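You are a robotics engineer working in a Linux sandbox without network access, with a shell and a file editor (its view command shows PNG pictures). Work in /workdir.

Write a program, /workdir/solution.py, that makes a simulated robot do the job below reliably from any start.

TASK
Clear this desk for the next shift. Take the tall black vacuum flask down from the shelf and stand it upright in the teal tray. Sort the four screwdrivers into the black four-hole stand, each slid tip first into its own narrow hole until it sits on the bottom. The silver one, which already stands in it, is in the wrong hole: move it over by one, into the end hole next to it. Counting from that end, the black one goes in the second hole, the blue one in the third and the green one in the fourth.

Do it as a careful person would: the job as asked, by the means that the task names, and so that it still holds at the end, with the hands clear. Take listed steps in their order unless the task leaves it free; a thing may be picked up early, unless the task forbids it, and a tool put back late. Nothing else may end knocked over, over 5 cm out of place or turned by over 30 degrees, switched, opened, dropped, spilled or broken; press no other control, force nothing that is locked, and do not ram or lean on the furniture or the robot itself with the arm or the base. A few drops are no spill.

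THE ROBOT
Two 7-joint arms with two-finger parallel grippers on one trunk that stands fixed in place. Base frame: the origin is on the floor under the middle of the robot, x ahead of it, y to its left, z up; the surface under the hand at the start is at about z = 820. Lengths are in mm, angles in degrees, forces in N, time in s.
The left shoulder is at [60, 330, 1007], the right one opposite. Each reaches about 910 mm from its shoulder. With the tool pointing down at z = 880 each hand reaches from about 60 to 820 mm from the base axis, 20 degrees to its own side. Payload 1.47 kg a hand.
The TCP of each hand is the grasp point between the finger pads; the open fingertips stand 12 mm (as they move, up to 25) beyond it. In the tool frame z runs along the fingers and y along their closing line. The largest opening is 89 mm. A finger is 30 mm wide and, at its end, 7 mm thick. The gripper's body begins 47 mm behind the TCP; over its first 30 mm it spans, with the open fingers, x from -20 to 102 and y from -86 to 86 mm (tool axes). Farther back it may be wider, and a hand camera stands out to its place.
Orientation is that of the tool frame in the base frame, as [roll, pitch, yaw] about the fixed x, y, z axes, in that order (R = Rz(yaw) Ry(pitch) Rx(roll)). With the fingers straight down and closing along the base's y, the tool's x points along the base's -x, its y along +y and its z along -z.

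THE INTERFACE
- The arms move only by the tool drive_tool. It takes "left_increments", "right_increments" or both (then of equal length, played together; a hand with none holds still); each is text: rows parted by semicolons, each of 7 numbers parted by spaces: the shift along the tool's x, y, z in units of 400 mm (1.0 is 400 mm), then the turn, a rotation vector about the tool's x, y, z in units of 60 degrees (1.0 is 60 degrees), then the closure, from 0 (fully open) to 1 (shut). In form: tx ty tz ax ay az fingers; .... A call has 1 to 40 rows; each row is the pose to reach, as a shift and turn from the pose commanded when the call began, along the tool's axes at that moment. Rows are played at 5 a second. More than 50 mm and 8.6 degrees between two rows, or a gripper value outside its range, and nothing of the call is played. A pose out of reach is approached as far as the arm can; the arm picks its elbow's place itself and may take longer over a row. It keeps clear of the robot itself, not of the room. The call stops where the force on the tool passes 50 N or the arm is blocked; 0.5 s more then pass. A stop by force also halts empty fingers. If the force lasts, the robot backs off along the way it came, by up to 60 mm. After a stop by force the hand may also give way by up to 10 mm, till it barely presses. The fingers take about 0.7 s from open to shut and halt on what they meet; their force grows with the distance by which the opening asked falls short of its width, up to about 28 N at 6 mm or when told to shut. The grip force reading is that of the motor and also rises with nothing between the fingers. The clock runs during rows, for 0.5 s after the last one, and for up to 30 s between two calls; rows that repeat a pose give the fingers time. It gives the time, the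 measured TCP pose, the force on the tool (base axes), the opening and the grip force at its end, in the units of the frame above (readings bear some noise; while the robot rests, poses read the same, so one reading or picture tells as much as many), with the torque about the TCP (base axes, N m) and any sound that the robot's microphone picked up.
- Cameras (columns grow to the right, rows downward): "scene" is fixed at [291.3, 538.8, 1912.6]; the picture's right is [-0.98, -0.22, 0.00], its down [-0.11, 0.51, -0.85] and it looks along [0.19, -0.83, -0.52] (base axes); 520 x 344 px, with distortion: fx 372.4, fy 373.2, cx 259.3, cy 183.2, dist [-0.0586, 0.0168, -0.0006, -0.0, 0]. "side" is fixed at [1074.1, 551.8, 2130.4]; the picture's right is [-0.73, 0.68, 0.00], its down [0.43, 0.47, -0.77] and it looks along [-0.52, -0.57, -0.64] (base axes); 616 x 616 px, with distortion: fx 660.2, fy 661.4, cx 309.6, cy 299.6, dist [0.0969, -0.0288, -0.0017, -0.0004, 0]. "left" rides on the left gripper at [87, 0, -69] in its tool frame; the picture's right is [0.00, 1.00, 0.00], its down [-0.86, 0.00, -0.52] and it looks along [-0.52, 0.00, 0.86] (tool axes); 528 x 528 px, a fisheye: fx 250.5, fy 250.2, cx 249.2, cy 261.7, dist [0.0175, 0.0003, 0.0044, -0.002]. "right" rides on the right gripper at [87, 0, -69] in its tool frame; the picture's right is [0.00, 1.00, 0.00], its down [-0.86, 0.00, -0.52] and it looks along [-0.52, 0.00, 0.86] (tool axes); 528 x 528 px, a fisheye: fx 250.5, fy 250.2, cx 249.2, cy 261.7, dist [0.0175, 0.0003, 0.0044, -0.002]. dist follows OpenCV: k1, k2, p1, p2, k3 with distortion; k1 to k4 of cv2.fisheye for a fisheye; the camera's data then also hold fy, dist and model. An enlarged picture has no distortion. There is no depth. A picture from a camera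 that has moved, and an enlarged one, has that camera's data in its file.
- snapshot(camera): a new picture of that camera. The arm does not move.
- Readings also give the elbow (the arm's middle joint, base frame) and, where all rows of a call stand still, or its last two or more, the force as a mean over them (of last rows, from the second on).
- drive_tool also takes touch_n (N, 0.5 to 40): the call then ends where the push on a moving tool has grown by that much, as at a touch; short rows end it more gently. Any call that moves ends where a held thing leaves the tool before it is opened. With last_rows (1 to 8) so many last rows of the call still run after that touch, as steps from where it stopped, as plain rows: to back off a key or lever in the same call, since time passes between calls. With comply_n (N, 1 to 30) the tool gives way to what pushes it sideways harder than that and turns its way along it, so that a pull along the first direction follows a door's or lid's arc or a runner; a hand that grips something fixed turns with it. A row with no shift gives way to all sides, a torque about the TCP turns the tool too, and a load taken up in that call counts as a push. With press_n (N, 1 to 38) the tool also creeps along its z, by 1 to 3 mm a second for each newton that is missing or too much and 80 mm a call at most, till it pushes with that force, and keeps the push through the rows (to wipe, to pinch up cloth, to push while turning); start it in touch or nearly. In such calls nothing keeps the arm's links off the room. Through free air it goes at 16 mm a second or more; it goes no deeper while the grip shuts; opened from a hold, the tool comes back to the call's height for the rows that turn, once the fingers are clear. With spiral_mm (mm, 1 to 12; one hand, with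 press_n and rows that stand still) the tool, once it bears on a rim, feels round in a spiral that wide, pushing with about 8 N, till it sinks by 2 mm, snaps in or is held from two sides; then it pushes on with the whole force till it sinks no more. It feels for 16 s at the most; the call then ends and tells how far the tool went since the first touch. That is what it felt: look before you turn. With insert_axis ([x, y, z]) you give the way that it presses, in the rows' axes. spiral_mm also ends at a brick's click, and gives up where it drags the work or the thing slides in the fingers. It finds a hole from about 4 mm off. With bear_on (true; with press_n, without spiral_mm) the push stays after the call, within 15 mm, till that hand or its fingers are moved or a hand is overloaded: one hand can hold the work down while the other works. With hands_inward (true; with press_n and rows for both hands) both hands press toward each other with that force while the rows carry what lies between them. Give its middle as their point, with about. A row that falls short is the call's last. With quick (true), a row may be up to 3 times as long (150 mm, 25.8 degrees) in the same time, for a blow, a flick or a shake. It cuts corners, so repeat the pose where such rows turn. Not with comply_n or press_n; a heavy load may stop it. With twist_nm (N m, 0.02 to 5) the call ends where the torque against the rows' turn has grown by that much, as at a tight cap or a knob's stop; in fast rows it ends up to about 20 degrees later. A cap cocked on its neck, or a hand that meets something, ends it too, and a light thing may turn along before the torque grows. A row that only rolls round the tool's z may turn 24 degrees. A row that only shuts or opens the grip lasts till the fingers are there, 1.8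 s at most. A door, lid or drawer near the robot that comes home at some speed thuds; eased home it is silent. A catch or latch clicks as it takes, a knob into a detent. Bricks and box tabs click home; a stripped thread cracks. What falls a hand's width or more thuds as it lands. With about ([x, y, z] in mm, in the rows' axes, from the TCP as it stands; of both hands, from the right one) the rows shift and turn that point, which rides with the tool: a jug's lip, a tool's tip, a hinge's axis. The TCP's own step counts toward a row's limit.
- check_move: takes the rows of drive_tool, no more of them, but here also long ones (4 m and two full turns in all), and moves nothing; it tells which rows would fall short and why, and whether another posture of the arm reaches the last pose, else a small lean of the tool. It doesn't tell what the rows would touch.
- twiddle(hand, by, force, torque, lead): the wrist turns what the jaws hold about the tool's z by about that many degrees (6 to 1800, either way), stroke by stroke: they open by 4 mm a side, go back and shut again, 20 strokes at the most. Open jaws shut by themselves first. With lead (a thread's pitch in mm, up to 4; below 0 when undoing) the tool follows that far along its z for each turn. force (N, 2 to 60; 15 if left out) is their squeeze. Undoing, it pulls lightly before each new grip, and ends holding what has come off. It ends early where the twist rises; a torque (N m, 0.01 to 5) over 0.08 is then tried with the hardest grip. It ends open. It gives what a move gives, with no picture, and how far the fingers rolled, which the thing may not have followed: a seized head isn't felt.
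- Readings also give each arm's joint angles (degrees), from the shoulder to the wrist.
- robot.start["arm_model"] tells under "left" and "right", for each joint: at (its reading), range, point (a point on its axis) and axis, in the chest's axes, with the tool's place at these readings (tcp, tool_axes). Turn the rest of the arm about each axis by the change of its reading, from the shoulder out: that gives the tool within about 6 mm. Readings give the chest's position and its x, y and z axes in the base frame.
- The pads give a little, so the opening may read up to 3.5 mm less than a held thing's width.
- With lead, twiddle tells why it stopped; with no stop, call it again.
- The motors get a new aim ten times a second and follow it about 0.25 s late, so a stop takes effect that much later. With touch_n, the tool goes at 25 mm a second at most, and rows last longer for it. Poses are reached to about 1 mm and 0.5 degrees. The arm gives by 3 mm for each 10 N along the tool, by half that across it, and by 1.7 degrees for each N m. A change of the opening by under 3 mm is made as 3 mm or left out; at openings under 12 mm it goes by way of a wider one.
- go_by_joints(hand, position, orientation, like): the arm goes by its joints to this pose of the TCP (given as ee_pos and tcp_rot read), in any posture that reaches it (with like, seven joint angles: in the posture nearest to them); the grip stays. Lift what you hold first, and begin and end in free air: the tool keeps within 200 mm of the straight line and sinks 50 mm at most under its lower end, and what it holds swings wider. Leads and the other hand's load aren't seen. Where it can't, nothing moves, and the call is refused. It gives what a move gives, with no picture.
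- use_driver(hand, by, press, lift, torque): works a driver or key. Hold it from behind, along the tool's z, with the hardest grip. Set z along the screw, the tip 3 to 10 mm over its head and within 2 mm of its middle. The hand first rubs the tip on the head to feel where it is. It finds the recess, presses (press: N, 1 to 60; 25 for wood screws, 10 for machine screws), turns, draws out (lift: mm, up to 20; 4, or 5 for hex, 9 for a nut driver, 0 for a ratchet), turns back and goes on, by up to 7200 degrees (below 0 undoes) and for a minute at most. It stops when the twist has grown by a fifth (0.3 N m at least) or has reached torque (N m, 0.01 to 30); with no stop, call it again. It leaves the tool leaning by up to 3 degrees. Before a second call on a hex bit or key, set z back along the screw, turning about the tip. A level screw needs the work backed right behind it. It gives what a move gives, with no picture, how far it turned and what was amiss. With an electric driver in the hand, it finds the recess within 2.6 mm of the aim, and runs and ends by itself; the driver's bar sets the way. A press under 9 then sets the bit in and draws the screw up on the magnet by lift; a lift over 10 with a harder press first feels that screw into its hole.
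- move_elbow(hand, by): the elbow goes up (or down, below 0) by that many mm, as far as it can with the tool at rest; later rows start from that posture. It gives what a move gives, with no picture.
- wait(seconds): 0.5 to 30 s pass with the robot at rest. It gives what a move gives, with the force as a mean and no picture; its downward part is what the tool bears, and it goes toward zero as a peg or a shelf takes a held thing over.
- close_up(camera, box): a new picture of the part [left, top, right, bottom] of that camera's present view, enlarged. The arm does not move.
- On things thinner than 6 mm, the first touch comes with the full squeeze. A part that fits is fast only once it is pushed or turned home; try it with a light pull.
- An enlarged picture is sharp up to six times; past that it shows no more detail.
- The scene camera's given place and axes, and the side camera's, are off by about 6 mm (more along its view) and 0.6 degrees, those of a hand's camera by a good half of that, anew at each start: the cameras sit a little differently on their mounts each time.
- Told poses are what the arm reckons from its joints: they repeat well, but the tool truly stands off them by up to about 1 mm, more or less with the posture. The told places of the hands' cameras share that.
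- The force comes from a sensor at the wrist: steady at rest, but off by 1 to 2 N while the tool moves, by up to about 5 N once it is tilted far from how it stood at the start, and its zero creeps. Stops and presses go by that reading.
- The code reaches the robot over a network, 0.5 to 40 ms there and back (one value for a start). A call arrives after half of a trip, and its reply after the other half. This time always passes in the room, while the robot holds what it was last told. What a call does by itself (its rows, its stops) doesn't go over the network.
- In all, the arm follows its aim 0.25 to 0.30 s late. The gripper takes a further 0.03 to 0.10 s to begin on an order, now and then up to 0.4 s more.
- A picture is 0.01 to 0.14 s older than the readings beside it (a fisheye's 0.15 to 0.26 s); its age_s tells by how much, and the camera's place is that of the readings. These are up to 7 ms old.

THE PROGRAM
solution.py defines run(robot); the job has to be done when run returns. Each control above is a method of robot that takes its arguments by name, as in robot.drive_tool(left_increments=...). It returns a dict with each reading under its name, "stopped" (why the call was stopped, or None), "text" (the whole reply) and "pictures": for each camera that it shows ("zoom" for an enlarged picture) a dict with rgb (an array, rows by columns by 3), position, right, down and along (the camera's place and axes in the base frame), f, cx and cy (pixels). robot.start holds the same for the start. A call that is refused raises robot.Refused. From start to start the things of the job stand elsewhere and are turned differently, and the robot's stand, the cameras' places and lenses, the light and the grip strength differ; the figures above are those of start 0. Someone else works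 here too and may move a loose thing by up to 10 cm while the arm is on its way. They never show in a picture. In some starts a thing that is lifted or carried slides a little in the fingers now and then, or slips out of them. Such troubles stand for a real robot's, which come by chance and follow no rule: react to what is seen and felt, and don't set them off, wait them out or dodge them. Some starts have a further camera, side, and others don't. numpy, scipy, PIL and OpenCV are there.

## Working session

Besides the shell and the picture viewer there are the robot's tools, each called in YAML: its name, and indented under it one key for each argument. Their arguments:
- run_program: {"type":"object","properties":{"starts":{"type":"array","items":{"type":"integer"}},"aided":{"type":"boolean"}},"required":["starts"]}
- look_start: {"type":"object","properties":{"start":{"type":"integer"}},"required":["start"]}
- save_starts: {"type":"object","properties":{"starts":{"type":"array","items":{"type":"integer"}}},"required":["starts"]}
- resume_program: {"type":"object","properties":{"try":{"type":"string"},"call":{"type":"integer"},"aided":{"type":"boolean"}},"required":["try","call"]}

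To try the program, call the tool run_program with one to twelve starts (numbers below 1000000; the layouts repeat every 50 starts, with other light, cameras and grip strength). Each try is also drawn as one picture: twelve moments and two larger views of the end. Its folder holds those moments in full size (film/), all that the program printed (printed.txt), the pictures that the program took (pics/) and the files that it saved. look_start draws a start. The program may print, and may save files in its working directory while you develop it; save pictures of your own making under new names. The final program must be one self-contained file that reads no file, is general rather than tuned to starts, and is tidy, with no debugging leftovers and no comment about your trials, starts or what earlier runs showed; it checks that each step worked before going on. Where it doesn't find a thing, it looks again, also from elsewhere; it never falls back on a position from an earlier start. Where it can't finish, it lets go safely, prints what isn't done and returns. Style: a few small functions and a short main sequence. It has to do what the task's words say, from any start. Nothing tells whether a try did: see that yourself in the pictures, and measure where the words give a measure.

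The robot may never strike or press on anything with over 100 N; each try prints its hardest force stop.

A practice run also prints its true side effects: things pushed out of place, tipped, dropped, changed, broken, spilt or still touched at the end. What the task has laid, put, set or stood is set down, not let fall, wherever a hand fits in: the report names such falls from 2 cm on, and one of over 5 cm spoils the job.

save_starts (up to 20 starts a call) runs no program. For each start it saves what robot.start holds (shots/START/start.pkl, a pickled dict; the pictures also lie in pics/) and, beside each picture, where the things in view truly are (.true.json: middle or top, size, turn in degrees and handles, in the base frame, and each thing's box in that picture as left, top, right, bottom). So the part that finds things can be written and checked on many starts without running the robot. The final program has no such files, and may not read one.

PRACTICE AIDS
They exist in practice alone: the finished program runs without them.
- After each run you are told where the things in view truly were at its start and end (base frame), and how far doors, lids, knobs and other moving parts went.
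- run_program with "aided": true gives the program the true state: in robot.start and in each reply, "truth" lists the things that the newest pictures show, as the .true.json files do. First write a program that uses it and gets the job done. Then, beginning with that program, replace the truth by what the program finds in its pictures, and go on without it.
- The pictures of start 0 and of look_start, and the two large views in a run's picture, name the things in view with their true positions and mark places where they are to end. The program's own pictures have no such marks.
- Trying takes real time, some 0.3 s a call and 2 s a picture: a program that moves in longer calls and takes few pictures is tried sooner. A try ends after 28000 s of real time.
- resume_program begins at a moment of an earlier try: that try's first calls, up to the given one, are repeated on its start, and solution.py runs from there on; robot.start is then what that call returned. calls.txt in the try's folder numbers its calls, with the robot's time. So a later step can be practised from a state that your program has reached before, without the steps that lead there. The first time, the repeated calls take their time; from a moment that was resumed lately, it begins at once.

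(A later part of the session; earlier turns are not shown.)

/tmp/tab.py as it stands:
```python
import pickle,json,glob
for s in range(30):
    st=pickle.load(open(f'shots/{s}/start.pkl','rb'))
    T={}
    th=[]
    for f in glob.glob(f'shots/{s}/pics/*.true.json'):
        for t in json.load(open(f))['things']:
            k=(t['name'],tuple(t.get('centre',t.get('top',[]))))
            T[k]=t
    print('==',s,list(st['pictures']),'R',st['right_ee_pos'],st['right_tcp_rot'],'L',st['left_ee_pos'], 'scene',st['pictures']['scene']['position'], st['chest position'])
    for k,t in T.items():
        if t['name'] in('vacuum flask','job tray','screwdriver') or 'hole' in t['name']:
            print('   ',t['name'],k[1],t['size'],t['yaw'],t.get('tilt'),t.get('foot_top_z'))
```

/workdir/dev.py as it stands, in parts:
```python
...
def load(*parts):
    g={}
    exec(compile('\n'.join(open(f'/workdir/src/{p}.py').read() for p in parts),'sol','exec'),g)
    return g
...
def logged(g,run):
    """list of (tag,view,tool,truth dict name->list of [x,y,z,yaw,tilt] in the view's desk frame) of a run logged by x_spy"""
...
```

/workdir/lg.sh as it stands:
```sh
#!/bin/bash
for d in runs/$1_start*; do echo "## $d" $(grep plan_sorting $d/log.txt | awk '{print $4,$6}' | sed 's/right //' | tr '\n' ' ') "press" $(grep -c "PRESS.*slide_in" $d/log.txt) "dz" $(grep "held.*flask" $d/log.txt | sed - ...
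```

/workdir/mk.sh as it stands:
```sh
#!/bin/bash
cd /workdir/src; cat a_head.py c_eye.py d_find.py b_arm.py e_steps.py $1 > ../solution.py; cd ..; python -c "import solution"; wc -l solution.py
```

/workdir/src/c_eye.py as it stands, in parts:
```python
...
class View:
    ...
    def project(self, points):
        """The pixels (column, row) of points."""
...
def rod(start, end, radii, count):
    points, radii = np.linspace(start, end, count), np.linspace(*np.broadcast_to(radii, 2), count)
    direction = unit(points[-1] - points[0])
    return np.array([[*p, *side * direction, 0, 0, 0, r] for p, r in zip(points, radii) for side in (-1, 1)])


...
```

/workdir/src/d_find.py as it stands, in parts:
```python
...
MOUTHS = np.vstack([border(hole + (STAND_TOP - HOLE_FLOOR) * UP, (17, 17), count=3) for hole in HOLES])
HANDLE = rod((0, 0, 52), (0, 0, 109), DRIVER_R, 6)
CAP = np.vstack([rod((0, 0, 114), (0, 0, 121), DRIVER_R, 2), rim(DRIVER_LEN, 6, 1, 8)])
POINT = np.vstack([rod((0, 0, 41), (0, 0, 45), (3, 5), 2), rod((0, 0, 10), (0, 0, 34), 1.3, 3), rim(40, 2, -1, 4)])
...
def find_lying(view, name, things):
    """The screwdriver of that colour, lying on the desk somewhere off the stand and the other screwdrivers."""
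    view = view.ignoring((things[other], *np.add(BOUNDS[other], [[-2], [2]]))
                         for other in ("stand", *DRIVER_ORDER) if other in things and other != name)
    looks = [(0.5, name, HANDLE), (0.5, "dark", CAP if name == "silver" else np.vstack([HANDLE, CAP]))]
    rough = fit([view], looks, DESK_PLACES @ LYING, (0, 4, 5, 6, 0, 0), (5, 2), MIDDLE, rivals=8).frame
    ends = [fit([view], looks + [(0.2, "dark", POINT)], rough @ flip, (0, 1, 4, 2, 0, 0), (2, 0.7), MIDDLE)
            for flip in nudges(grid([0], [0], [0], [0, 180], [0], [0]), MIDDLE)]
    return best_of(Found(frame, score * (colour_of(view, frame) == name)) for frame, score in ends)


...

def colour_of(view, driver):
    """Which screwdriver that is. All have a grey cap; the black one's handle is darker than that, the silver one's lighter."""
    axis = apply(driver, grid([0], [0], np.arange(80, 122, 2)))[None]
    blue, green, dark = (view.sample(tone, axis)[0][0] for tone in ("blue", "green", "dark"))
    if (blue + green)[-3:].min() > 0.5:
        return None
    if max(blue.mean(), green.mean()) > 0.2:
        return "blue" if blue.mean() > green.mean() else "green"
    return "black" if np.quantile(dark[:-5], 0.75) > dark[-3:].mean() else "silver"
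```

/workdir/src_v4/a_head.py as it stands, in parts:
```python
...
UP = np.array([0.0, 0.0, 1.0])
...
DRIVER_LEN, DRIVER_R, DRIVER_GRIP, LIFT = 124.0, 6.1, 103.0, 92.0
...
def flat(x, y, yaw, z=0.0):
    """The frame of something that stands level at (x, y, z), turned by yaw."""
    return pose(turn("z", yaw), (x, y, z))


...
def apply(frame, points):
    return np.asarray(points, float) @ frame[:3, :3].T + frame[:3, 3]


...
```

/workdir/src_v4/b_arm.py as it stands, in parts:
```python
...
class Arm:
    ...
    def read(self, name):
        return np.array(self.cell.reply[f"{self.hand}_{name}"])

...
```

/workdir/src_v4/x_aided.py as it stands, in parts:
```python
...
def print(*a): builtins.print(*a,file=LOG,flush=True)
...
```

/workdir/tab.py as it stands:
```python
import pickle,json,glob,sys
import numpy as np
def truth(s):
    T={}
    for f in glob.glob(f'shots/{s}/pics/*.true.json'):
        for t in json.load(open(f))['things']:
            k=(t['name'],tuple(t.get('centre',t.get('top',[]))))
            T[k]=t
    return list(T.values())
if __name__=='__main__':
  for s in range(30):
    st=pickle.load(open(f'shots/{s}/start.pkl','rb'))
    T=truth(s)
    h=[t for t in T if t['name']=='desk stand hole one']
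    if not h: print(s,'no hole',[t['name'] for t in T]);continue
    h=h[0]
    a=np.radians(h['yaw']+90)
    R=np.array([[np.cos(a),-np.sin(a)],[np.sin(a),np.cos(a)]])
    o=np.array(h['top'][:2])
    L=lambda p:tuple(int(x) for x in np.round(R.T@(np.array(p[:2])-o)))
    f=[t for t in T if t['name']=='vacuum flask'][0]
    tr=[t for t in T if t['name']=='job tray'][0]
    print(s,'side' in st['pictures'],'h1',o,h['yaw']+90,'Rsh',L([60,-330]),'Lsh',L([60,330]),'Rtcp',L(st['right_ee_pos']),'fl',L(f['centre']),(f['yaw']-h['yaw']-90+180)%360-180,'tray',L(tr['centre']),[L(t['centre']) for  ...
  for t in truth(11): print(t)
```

```bash
cd /workdir && ./mk.sh && ./lg.sh 028; grep -E "silver" runs/028_start27/log.txt | cut -c1-150
```

```text
1124 solution.py
## runs/028_start27 85 0 [ -22. [ -19. 85 85/120 [ -23. 0 0 0 0 0 0 press 2 dz 131.9/2. 136.7/5. 136.2/4.
>>> FAULT early_flask
>>> Trouble: the flask is not where it was.
 CHANGE 85 move_flask/release/grip flask [111.1 112.6 831. -73. 4. ] [105.4 112.6 828. -73. 0. ] tcp [125.7 24. 966.9]
>>> FAULT drop_look:silver
 CHANGE 116 f_sort/sort_driver/slide_in/f_stand/spill/grip driver [ 38.6 -224.8 826. -90. 90. ] [ 34.3 -246. 826. 94. 90. ] tcp [ 94.3 -243.2 1047.5]
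 CHANGE 116 f_sort/sort_driver/slide_in/f_stand/spill/grip driver [ 37.9 -275. 826. -90. 90. ] [ 34.3 -278.5 826. -102. 90. ] tcp [ 94.3 -243.2 1047.5]
>>> Trouble: the right hand lost what it held.
>>> Trouble: the silver one is nowhere to be seen.
>>> Trouble: the silver one is nowhere to be seen.
>>> Trouble: the black one is nowhere to be seen.
>>> Trouble: the black one is nowhere to be seen.
>>> Trouble: the black one is nowhere to be seen.
 CHANGE 311 f_sort/sort_driver/move/drive driver [ 102.2 -289.8 828. 41. 85. ] [ 108.6 -287.7 827. 49. 90. ] tcp [ -9.9 -276.3 848.4]
 CHANGE 311 f_sort/sort_driver/move/drive driver [ 34.3 -246. 826. 94. 90. ] [ 37.2 -240.3 826. 89. 90. ] tcp [ -9.9 -276.3 848.4]
>>> Trouble: the silver one is nowhere to be seen.
>>> Trouble: the silver one is nowhere to be seen.
>>> Trouble: the silver one is nowhere to be seen.
>>> Trouble: the black one is nowhere to be seen.
>>> Trouble: the black screwdriver is not where it was.
>>> Trouble: the black one is nowhere to be seen.
>>> Not done: silver, black.
95 t=119 == sort_driver silver 
   95 plan_sorting silver right swing 85
>>> FAULT drop_look:silver
   132 find_lying silver [ 152.2 -265.6  826.1  172.1] s=0.56
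132 t=170 == sort_driver silver 
   132 find_lying silver [ 155.1 -245.4  826.1 -177.7] s=0.00
   140 find_lying silver [ -52.1 -255.2  826.1    4.3] s=0.00
   145 find_lying silver [ 109.1 -244.5  826.1 -175.9] s=0.54
   150 find_lying silver [ 240.8 -477.   826.1   88.8] s=0.00
>>> Trouble: the silver one is nowhere to be seen.
   156 find_lying silver [ 151.  -244.1  826.1 -177.3] s=0.00
156 t=198 == sort_driver silver 
   156 find_lying silver [ -70.8 -248.9  826.1   -0.5] s=0.75
   156 plan_sorting silver right swing 0
   167 find_lying silver [ -43.6 -242.2  826.1   -5.1] s=0.00
   167 find_lying silver [ 106.2 -256.3  826.1  174.7] s=0.25
   177 find_lying silver [ 107.1 -244.8  826.1 -176.8] s=0.52
   184 find_lying silver [ 246.3 -600.3  826.1   91.8] s=0.00
   191 find_lying silver [ 243.5 -400.   826.1   91.8] s=0.00
>>> Trouble: the silver one is nowhere to be seen.
   199 find_lying silver [ -71.3 -247.5  826.1   -0.9] s=0.71
   230 find_lying silver [ 151.7 -262.9  826.1  173.8] s=0.56
   261 find_lying silver [ -70.5 -246.6  826.1   -1.2] s=0.72
   291 find_lying silver [ 152.3 -269.7  826.1  170.1] s=0.60
   335 find_lying silver [ 204.4 -371.3  826.1  140.3] s=0.41
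   374 find_lying silver [ 245.1 -465.   826.1   90.5] s=0.00
374 t=488 == sort_driver silver 
   374 find_lying silver [ 245.  -464.4  826.1   90.5] s=0.00
   391 find_lying silver [ 195.4 -362.3  826.1  140.5] s=0.00
   396 find_lying silver [158.9  -6.5 826.1   1.3] s=0.00
   401 find_lying silver [ 243.8 -433.8  826.1   90.7] s=0.45
>>> Trouble: the silver one is nowhere to be seen.
   409 find_lying silver [ 245.8 -426.1  826.1   90.9] s=0.50
409 t=525 == sort_driver silver 
   409 find_lying silver [ 245.  -425.7  826.1   90. ] s=0.50
   417 find_lying silver [ 180.  -349.   826.1  140.2] s=0.00
   425 find_lying silver [ 184.3 -345.9  826.1  147.5] s=0.00
   430 find_lying silver [ 243.9 -463.8  826.1   90.6] s=0.00
>>> Trouble: the silver one is nowhere to be seen.
   438 find_lying silver [ 246.  -444.5  826.1   91. ] s=0.50
438 t=558 == sort_driver silver 
   438 find_lying silver [ 247.1 -445.4  826.1   92. ] s=0.00
   446 find_lying silver [ 195.1 -361.8  826.1  140.8] s=0.00
   453 find_lying silver [ 245.6 -428.6  826.1  -91.8] s=0.49
   460 find_lying silver [ 243.3 -398.4  826.1   91.6] s=0.00
>>> Trouble: the silver one is nowhere to be seen.
   469 find_lying silver [ 246.7 -439.8  826.1   91.2] s=0.50
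   524 find_lying silver [-17.   -6.8 826.1   0. ] s=0.00
   614 find_lying silver [ 205.7 -371.1  826.1  140.8] s=0.42
   709 find_lying silver [ 244.8 -552.9  826.1   89.5] s=0.48
>>> Not done: silver, black.
```

```bash
cd /workdir && cat > t25.py <<'E'
from dev import *
import cv2
g=load('a_head','c_eye','d_find');globals().update(g)
L=[l for l in logged(g,'028_start27') if int(l[0].split()[0]) in (132,145,156,167,199,335,374,396,524,614)];ims=[]
for tag,v,T,D in L:
    ds=[x for x in D.get('screwdriver',[]) if x[4]>45]
    print(tag[:3],[d.round() for d in ds])
    u=v.project(np.array([80,-290,826.])).round().astype(int)
    im=(255*(v.picture['rgb'][...,::-1]/255.)**.8).astype(np.uint8)
    ims.append(cv2.resize(cv2.getRectSubPix(im,(150,150),(float(u[0]),float(u[1]))),None,fx=2,fy=2,interpolation=cv2.INTER_CUBIC))
cv2.imwrite('v/m.png',np.vstack([np.hstack(ims[:5]),np.hstack(ims[5:10])]))
E
python t25.py; grep "find_lying black" runs/028_start27/log.txt
```

```text
132 [array([  98., -296.,  828.,   41.,   85.]), array([  30., -252.,  826.,   94.,   90.]), array([  30., -284.,  826., -102.,   90.]), array([  35., -331.,  826.,  -90.,   90.])]
145 [array([  98., -296.,  828.,   41.,   85.]), array([  30., -252.,  826.,   94.,   90.]), array([  30., -284.,  826., -102.,   90.]), array([  35., -331.,  826.,  -90.,   90.])]
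156 [array([  98., -296.,  828.,   41.,   85.]), array([  30., -252.,  826.,   94.,   90.]), array([  30., -284.,  826., -102.,   90.]), array([  35., -331.,  826.,  -90.,   90.])]
167 [array([  98., -296.,  828.,   41.,   85.]), array([  30., -252.,  826.,   94.,   90.]), array([  30., -284.,  826., -102.,   90.]), array([  35., -331.,  826.,  -90.,   90.])]
199 [array([  98., -296.,  828.,   41.,   85.]), array([  30., -252.,  826.,   94.,   90.]), array([  30., -284.,  826., -102.,   90.]), array([  35., -331.,  826.,  -90.,   90.])]
335 [array([ 104., -293.,  827.,   49.,   90.]), array([  33., -246.,  826.,   89.,   90.]), array([  35., -331.,  826.,  -90.,   90.])]
374 [array([ 104., -293.,  827.,   49.,   90.]), array([  33., -246.,  826.,   89.,   90.])]
396 [array([ 104., -293.,  827.,   49.,   90.]), array([  33., -246.,  826.,   89.,   90.])]
524 [array([ 104., -293.,  827.,   49.,   90.]), array([  33., -246.,  826.,   89.,   90.])]
614 [array([ 104., -293.,  827.,   49.,   90.]), array([  33., -246.,  826.,   89.,   90.])]
   19 find_lying black [ 101.4 -229.2  826.1  180. ] s=1.05
   49 find_lying black [ 101.1 -229.8  826.1  179.8] s=1.06
   95 find_lying black [ 101.2 -229.7  826.1  180. ] s=1.06
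   132 find_lying black [ -43.5 -230.9  826.1  -11.3] s=0.48
   156 find_lying black [ 125.8 -265.5  826.1  168.5] s=0.51
   199 find_lying black [ 125.4 -264.6  826.1  168.8] s=0.48
   199 find_lying black [ -41.8 -221.5  826.1  -16.3] s=0.23
   207 find_lying black [ 135.3   -5.4  826.1 -179.4] s=0.19
   216 find_lying black [ 142.7   -7.7  826.1 -178.9] s=0.35
   221 find_lying black [ 245.6 -388.6  826.1   92.2] s=0.20
   230 find_lying black [ 126.4 -265.   826.1  168.7] s=0.48
   230 find_lying black [ 244.9 -465.2  826.1  -89.7] s=0.22
   238 find_lying black [ 146.2   -4.6  826.1 -179. ] s=0.20
   247 find_lying black [ 141.6   -7.6  826.1 -178.5] s=0.32
   252 find_lying black [ 243.6 -287.3  826.1  -90.4] s=0.20
   261 find_lying black [ 125.5 -263.7  826.1  169.3] s=0.47
   261 find_lying black [ 123.3 -277.3  826.1  157.1] s=0.19
   269 find_lying black [ 140.7   -3.6  826.1 -178.9] s=0.21
   277 find_lying black [ 141.6   -8.   826.1 -178.8] s=0.33
   282 find_lying black [ 243.  -362.9  826.1   89.4] s=0.19
   291 find_lying black [ -21.8 -240.1  826.1   -8.4] s=0.46
   335 find_lying black [  98.2 -246.4  826.1  178.6] s=0.69
   374 find_lying black [  97.5 -246.2  826.1  178.3] s=0.72
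   409 find_lying black [  98.6 -246.   826.1  177.7] s=0.75
   438 find_lying black [  97.5 -246.   826.1  178.1] s=0.71
   469 find_lying black [  99.1 -246.3  826.1  177.6] s=0.70
   469 find_lying black [  99.2 -246.   826.1  177.8] s=0.70
   486 find_lying black [ 136.6  -14.6  826.1 -178.1] s=0.28
   486 find_lying black [ 136.7  -14.1  826.1 -177.6] s=0.27
   501 find_lying black [ -22.8 -230.7  826.1  -11.4] s=0.50
   506 find_lying black [  12.9 -206.3  826.1  -46.3] s=0.35
   512 find_lying black [ 243.9 -226.7  826.1  -89.6] s=0.20
   524 find_lying black [  99.9 -246.5  826.1  177.2] s=0.73
   524 find_lying black [  99.9 -246.4  826.1  177.3] s=0.74
   541 find_lying black [ 137.1  -13.5  826.1 -177.6] s=0.29
   541 find_lying black [ 137.2  -13.5  826.1 -177.7] s=0.29
   553 find_lying black [ 123.2 -263.   826.1  166.1] s=0.46
   558 find_lying black [  98.3 -246.6  826.1  178. ] s=0.76
   571 find_lying black [ 133.3  -14.8  826.1 -178.8] s=0.30
   571 find_lying black [ 133.3  -14.8  826.1 -178.8] s=0.30
   583 find_lying black [ 121.4 -270.7  826.1  161.9] s=0.49
   588 find_lying black [  92.1 -246.9  826.1  177.6] s=0.77
   601 find_lying black [ 137.4  -13.8  826.1 -177.7] s=0.26
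   614 find_lying black [  99.4 -246.6  826.1  177.4] s=0.73
   614 find_lying black [ 100.7 -246.4  826.1  177.4] s=0.74
   628 find_lying black [ 140.1  -14.4  826.1 -178.5] s=0.28
   628 find_lying black [ 129.9  -14.3  826.1 -178.3] s=0.25
   642 find_lying black [ 128.5 -272.4  826.1  161. ] s=0.45
   649 find_lying black [ 125.  -253.4  826.1  175. ] s=0.61
   669 find_lying black [ -36.9 -219.4  826.1  -20.8] s=0.46
   669 find_lying black [ 118.9 -275.4  826.1  162. ] s=0.46
   684 find_lying black [ 123.2 -267.3  826.1  163.7] s=0.48
   694 find_lying black [ -69.6 -240.3  826.1   -1.6] s=0.00
   703 find_lying black [ 242.5 -388.   826.1   90.4] s=0.00
   709 find_lying black [  97.4 -246.3  826.1  178. ] s=0.69
```

View /workdir/v/m.png

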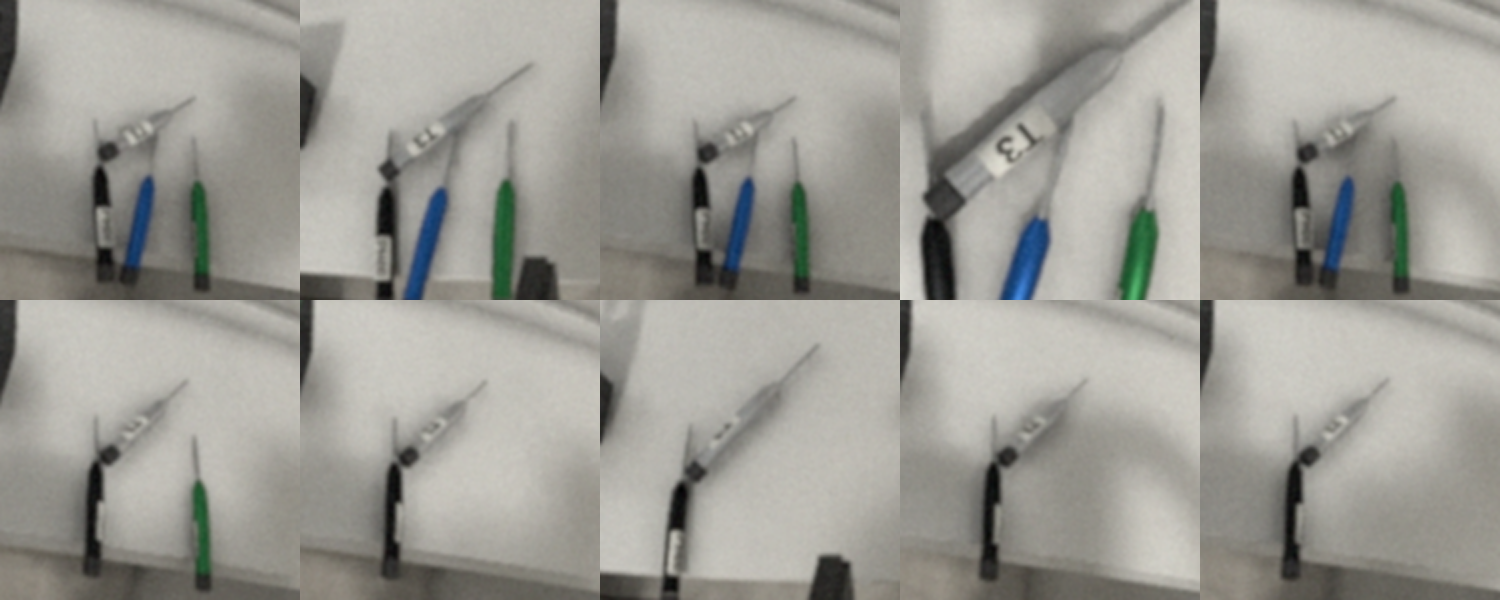

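```bash
cd /workdir && python - <<'E'
p='src/d_find.py';s=open(p).read()
s=s.replace('''HANDLE = rod((0, 0, 52), (0, 0, 109), DRIVER_R, 6)
''','''HANDLE = np.vstack([rod((0, 0, 52), (0, 0, 68), DRIVER_R, 3), rod((0, 0, 103), (0, 0, 109), DRIVER_R, 2)])
LABEL = rod((0, 0, 76), (0, 0, 96), DRIVER_R, 3)
''')
s=s.replace('''    looks = [(0.5, name, HANDLE), (0.5, "dark", CAP if name == "silver" else np.vstack([HANDLE, CAP]))]
''','''    looks = [(0.4, name, HANDLE), (0.15, "silver", LABEL), (0.45, "dark", CAP if name == "silver" else np.vstack([HANDLE, CAP]))]
''')
s=s.replace('colour_of(view, frame) == name','colour_of(view, frame, 52) == name').replace('def colour_of(view, driver):','def colour_of(view, driver, lowest=80):').replace('np.arange(80, 122, 2)','np.arange(lowest, 122, 2)')
open(p,'w').write(s)
E
cat > t28.py <<'E'
from dev import *
import cv2,sys,dev
def load2(d):
    g={};exec(compile('\n'.join(open(f'/workdir/{d}/{p}.py').read() for p in ('a_head','c_eye','d_find')),'sol','exec'),g);return g
g=load2(sys.argv[1]);globals().update(g)
for run in sys.argv[2:]:
  run,_,rng=run.partition(':');lo,hi=map(int,rng.split('-')) if rng else (0,9999)
  print('##',run)
  for tag,v,T,D in logged(g,run):
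    if not(lo<=int(tag.split()[0])<=hi) or not ('search' in tag or 'survey' in tag or tag.endswith('reach_driver')): continue
    ds=[x for x in D.get('screwdriver',[]) if x[4]>45]
    if not ds: continue
    h=D.get('desk stand hole one',[[110,-60]])[0];things={'stand':flat(h[0],h[1]-45,0,820)};out=[]
    for n in('green','blue','black','silver'):
        f=find_lying(v,n,things);c=apply(f.frame,62*UP)
        if f.score>.55: things[n]=f.frame
        d=min(ds,key=lambda d:np.linalg.norm(d[:2]-c[:2]));e=c[:2]-d[:2]
        out.append(f'{n[:3]} {f.score:.2f} '+(f'({e[0]:3.0f},{e[1]:3.0f})@{d[1]:.0f}' if np.hypot(*e)<12 else '--' if f.score<=.55 else f'FALSE {c[:2].round()}').ljust(15))
    print(tag[:3],tag[-6:],len(ds),' '.join(out),flush=True)
E
(python t28.py src 028_start27:130-400 026_start27:130-250 > o1.txt &  python t28.py src 027_start100 027_start11:200-400 027_start77:80-300 026_start79:170-220 026_start25:290-310 > o2.txt; wait); cat o1.txt o2.txt
```

```text
## 028_start27
132 survey 4 gre 1.00 (  5,  1)@-331  blu 0.84 (  5,  1)@-284  bla 0.39 --              sil 0.63 FALSE [  91. -246.]
140 search 4 gre 0.00 ( -4,  4)@-252  blu 0.77 (  4,  2)@-284  bla 0.53 ( -8,  1)@-252  sil 0.00 --             
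145 search 4 gre 0.54 (  1,  2)@-331  blu 0.74 (  3,  2)@-284  bla 0.69 FALSE [  61. -248.] sil 0.00 --             
150 search 4 gre 0.00 --              blu 0.00 --              bla 0.30 --              sil 0.00 --             
156 survey 4 gre 1.00 (  5,  1)@-331  blu 0.88 (  5, -0)@-284  bla 0.44 --              sil 0.56 FALSE [  90. -248.]
167 driver 4 gre 0.98 (  3,  1)@-331  blu 0.44 (  4,  1)@-284  bla 0.64 ( -0,  1)@-252  sil 0.00 --             
177 search 4 gre 0.00 (  2,  2)@-284  blu 0.81 (  2,  3)@-284  bla 0.55 --              sil 0.48 --             
184 search 4 gre 0.56 (  2,  2)@-331  blu 0.69 (  4,  2)@-284  bla 0.67 ( -9,  0)@-252  sil 0.54 --             
191 search 4 gre 0.00 --              blu 0.00 --              bla 0.31 --              sil 0.00 --             
199 survey 4 gre 0.92 (  5,  1)@-331  blu 0.82 (  6,  0)@-284  bla 0.38 --              sil 0.66 FALSE [  -9. -249.]
207 search 4 gre 0.00 --              blu 0.75 (  2,  3)@-284  bla 0.53 --              sil 0.00 --             
216 search 4 gre 0.55 (  0,  2)@-331  blu 0.69 (  4,  2)@-284  bla 0.65 ( -8,  1)@-252  sil 0.00 --             
221 search 4 gre 0.00 --              blu 0.00 --              bla 0.27 --              sil 0.00 --             
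230 survey 4 gre 0.96 (  4,  1)@-331  blu 0.86 (  6,  0)@-284  bla 0.41 --              sil 0.60 FALSE [  90. -247.]
238 search 4 gre 0.00 ( -3,  4)@-252  blu 0.74 (  3,  3)@-284  bla 0.53 --              sil 0.00 --             
247 search 4 gre 0.53 (  1,  2)@-331  blu 0.74 (  4,  2)@-284  bla 0.67 FALSE [  71. -246.] sil 0.00 --             
252 search 4 gre 0.00 --              blu 0.00 --              bla 0.28 --              sil 0.00 --             
261 survey 4 gre 0.99 (  5,  1)@-331  blu 0.85 (  6,  1)@-284  bla 0.43 --              sil 0.63 FALSE [ -10. -248.]
269 search 4 gre 0.00 (-10,  1)@-252  blu 0.74 (  4,  3)@-284  bla 0.54 --              sil 0.00 --             
277 search 4 gre 0.56 (  2,  2)@-331  blu 0.72 (  3,  2)@-284  bla 0.65 FALSE [  61. -248.] sil 0.00 --             
282 search 4 gre 0.00 --              blu 0.00 --              bla 0.26 --              sil 0.00 --             
291 survey 4 gre 0.98 (  5,  1)@-331  blu 0.85 (  5,  0)@-284  bla 0.41 --              sil 0.59 FALSE [  92. -246.]
309 driver 4 gre 0.00 --              blu 0.92 ( -1, -0)@-284  bla 0.23 --              sil 0.00 --             
335 survey 3 gre 1.01 (  5,  1)@-331  blu 0.63 FALSE [ 224. -122.] bla 0.95 (  6,  1)@-246  sil 0.55 --             
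348 driver 3 gre 0.98 ( -1,  0)@-331  blu 0.00 --              bla 0.86 ( -0, -1)@-246  sil 0.00 --             
374 survey 2 gre 0.65 FALSE [ 225. -163.] blu 0.65 FALSE [ 223. -121.] bla 0.96 (  5,  1)@-246  sil 0.53 --             
391 search 2 gre 0.00 --              blu 0.00 --              bla 0.44 --              sil 0.68 FALSE [  89. -245.]
396 search 2 gre 0.00 --              blu 0.00 --              bla 0.89 (  4,  3)@-246  sil 0.00 --             
## 026_start27
135 survey 4 gre 1.00 (  5,  1)@-331  blu 0.92 (  6,  1)@-280  bla 1.07 (  5,  0)@-238  sil 0.63 (  9,  2)@-220 
152 search 4 gre 0.00 --              blu 0.95 (  3,  3)@-280  bla 0.56 ( -2,  4)@-238  sil 0.44 (  4, -6)@-220 
157 search 4 gre 0.00 --              blu 0.91 (  4,  3)@-280  bla 0.93 ( 11,  1)@-238  sil 0.72 (  5, -4)@-220 
163 search 4 gre 0.00 --              blu 0.00 --              bla 0.26 --              sil 0.45 --             
173 survey 4 gre 0.93 (  5,  2)@-331  blu 0.89 (  6,  1)@-280  bla 1.07 (  5,  1)@-238  sil 0.53 --             
181 search 4 gre 0.00 --              blu 0.90 (  4,  4)@-280  bla 0.50 --              sil 0.44 (  7, -5)@-220 
187 search 4 gre 0.54 ( -1,  2)@-331  blu 0.90 (  6,  2)@-280  bla 0.92 ( 12,  1)@-238  sil 0.82 (  6, -3)@-220 
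194 search 4 gre 0.00 --              blu 0.00 --              bla 0.35 --              sil 0.00 --             
202 survey 4 gre 0.97 (  5,  1)@-331  blu 0.91 (  6,  1)@-280  bla 1.06 (  5,  1)@-238  sil 0.73 (  7,  2)@-220 
219 driver 4 gre 1.03 ( -2, -0)@-331  blu 0.00 --              bla 1.06 ( -1, -1)@-238  sil 0.00 --             
244 survey 3 gre 1.01 (  5,  1)@-331  blu 0.89 (  6,  1)@-280  bla 0.67 FALSE [220. -78.] sil 0.54 --             
## 027_start100
17  survey 3 gre 0.91 (  3, -0)@-328  blu 1.01 (  3, -0)@-278  bla 1.09 (  2, -0)@-227  sil 0.00 --             
50  survey 3 gre 0.87 (  2,  0)@-328  blu 0.99 (  3, -0)@-278  bla 1.11 (  2, -0)@-227  sil 0.00 --             
88  survey 3 gre 0.94 (  1,  0)@-328  blu 1.01 (  2,  0)@-278  bla 1.11 (  1, -0)@-227  sil 0.00 --             
101 driver 3 gre 0.00 --              blu 0.09 --              bla 0.23 --              sil 0.00 --             
123 survey 3 gre 0.99 (  1,  1)@-328  blu 1.03 (  2,  1)@-278  bla 1.11 (  1,  1)@-227  sil 0.53 --             
134 driver 3 gre 1.09 ( -3, -0)@-328  blu 0.00 --              bla 1.02 ( -2, -1)@-227  sil 0.00 --             
158 survey 2 gre 1.03 (  2,  1)@-328  blu 1.01 (  3,  1)@-278  bla 0.67 FALSE [236. -71.] sil 0.00 --             
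171 driver 2 gre 0.00 --              blu 1.05 ( -1, -1)@-278  bla 0.22 --              sil 0.00 --             
193 survey 1 gre 0.93 (  2,  1)@-328  blu 0.52 --              bla 0.67 FALSE [237. -70.] sil 0.55 FALSE [ 244. -388.]
208 driver 1 gre 1.06 ( -1, -0)@-328  blu 0.11 --              bla 0.00 --              sil 0.00 --             
## 027_start11
204 survey 3 gre 0.86 (  0,  2)@-326  blu 0.95 ( -0,  1)@-276  bla 1.06 ( -0,  1)@-226  sil 0.00 --             
219 driver 3 gre 0.00 --              blu 0.00 --              bla 0.15 --              sil 0.23 --             
241 survey 3 gre 0.90 ( -1,  2)@-326  blu 0.92 (  0,  2)@-276  bla 1.06 ( -1,  1)@-226  sil 0.50 --             
258 driver 3 gre 1.04 (  1,  0)@-326  blu 0.00 --              bla 1.07 (  1,  1)@-226  sil 0.00 --             
279 survey 2 gre 0.93 ( -0,  1)@-326  blu 0.89 (  1,  1)@-276  bla 0.43 --              sil 0.54 --             
291 driver 2 gre 0.55 (-11,  0)@-326  blu 0.92 (  1,  1)@-276  bla 0.23 --              sil 0.33 --             
313 survey 1 gre 0.96 ( -1,  1)@-326  blu 0.47 --              bla 0.54 --              sil 0.52 --             
324 driver 1 gre 0.96 (  1,  1)@-326  blu 0.00 --              bla 0.21 --              sil 0.11 --             
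## 027_start77
91  survey 3 gre 0.98 (  3, -1)@-327  blu 1.05 (  5, -1)@-277  bla 1.12 (  3, -0)@-227  sil 0.00 --             
102 driver 3 gre 1.10 (  0, -1)@-327  blu 0.00 --              bla 1.07 (  0, -1)@-227  sil 0.00 --             
126 survey 2 gre 1.06 (  4,  0)@-327  blu 1.06 (  4,  0)@-277  bla 0.67 FALSE [234. -74.] sil 0.00 --             
141 driver 2 gre 0.65 ( -2, -1)@-327  blu 1.06 ( -0, -0)@-277  bla 0.22 --              sil 0.00 --             
166 survey 1 gre 1.07 (  3, -1)@-327  blu 0.48 --              bla 0.68 FALSE [235. -74.] sil 0.00 --             
185 driver 1 gre 1.06 ( -1, -0)@-327  blu 0.13 --              bla 0.00 --              sil 0.00 --             
## 026_start79
175 survey 3 gre 1.06 (  2, -1)@-327  blu 0.98 (  4, -1)@-277  bla 0.96 (  6, -1)@-272  sil 0.00 --             
195 driver 3 gre 0.00 --              blu 0.78 ( -1, -0)@-277  bla 1.04 ( -1, -0)@-272  sil 0.00 --             
205 search 3 gre 0.00 --              blu 1.02 (  2,  0)@-277  bla 1.03 (  4,  0)@-272  sil 0.00 --             
216 driver 3 gre 0.67 ( -3, -1)@-327  blu 0.00 --              bla 1.00 ( -1, -1)@-272  sil 0.00 --             
## 026_start25
294 survey 1 gre 1.00 (  0, -0)@-327  blu 0.51 --              bla 0.64 FALSE [230. -58.] sil 0.54 --             
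307 driver 1 gre 0.97 ( -0, -1)@-327  blu 0.00 --              bla 0.32 --              sil 0.00 --             
```

```bash
cd /workdir && ./mk.sh && awk 'length>120{print FILENAME":"FNR": "length" "$0}' src/[a-e]_*.py; python -m pyflakes solution.py 2>&1 | head; python - <<'E'
import ast,re
src=open('/workdir/solution.py').read();t=ast.parse(src)
names=set()
for n in ast.walk(t):
    if isinstance(n,(ast.FunctionDef,ast.ClassDef)): names.add(n.name)
for n in t.body:
    if isinstance(n,ast.Assign):
        for x in ast.walk(n.targets[0]):
            if isinstance(x,ast.Name): names.add(x.id)
print('used once:',[n for n in names if len(re.findall(r'\b'+n+r'\b',src))<2])
for f in ast.walk(t):
    if isinstance(f,ast.FunctionDef):
        st={x.id for x in ast.walk(f) if isinstance(x,ast.Name) and isinstance(x.ctx,ast.Store)}|{a.arg for a in f.args.args}
        ld={x.id for x in ast.walk(f) if isinstance(x,ast.Name) and isinstance(x.ctx,ast.Load)}
        if st-ld-{'_','self'}: print(f.name,st-ld)
print(sorted([(f.end_lineno-f.lineno+1,f.name) for f in ast.walk(t) if isinstance(f,ast.FunctionDef)])[-8:])
E
```

```text
1125 solution.py
src/a_head.py:218: 123             joint[:, :3, :3] += np.sin(angle)[:, None, None] * cross + (1 - np.cos(angle))[:, None, None] * (cross @ cross)
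src/b_arm.py:79: 123         changes = sorted(grid((0, 15, -15, 30, -30, 45), (0, 10, 20), (0, -50, 50)), key=lambda c: np.abs(c) @ (1, 2, 0.3))
src/b_arm.py:93: 121         rows = np.column_stack([steps[:, :3, 3] / 400, turns / 60, np.full(len(steps), 1 - self.opening / FULL_OPENING)])
src/b_arm.py:114: 124         _, centres, radii = self.chain.link_balls(self.chain.follow(self.joints()[None], in_rows([self.tool(), *poses]))[0])
src/b_arm.py:216: 122                         hand=self.hand, position=tool[:3, 3].tolist(), orientation=angles.tolist(), like=posture.tolist())
src/b_arm.py:236: 133             if len(postures) and self.hop_to(postures[0]) and self.chain.trace(self.joints()[None], in_rows(way), blocks, balls) > 0:
src/d_find.py:80: 129     return best_of(fit([view], [(0.5, "dark", STAND), (0.5, "dark", MOUTHS)], guesses, (5, 5, 0, 0, 0, 4), (6, 3, 0.8), rivals=3)
src/d_find.py:96: 129     looks = [(0.4, name, HANDLE), (0.15, "silver", LABEL), (0.45, "dark", CAP if name == "silver" else np.vstack([HANDLE, CAP]))]
src/d_find.py:110: 127     """Which screwdriver that is. All have a grey cap; the black one's handle is darker than that, the silver one's lighter."""
src/e_steps.py:39: 123     raise Trouble(f"the {name} one is nowhere to be seen" if name in DRIVER_ORDER else f"the {name} is nowhere to be seen")
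src/e_steps.py:55: 121     cell.view = cell.right.look_at((MAT_MIDDLE * (0.7, -0.4, 1) if last is None else last[:3, 3]) + 70 * UP, *STAND_VIEW)
src/e_steps.py:69: 121     cell.undone = ([] if in_tray else ["flask"]) + [name for name, seen in zip(DRIVER_ORDER, cell.holes) if name != seen]
src/e_steps.py:81: 124         slope, guesses = (10, SHELF_PLACES) if z > TRAY_RIM else (35, places(range(0, 330, 4), range(-600, 290, 4), z, [0]))
src/e_steps.py:148: 124            for depth, side in ((x - 120, 0.5), (x - FLASK_R - 5, 0.5), (front + 8, 0.5), (front, -1.5), (front - 70, -1.5))]
python3.13: No module named pyflakes
used once: []
carry_way {'goal_x', 'goal_z'}
[(17, 'hop_to'), (19, 'plan_sorting'), (19, 'reach_driver'), (19, 'survey'), (20, 'move_flask'), (21, '__init__'), (26, 'contrast'), (26, 'route')]
```

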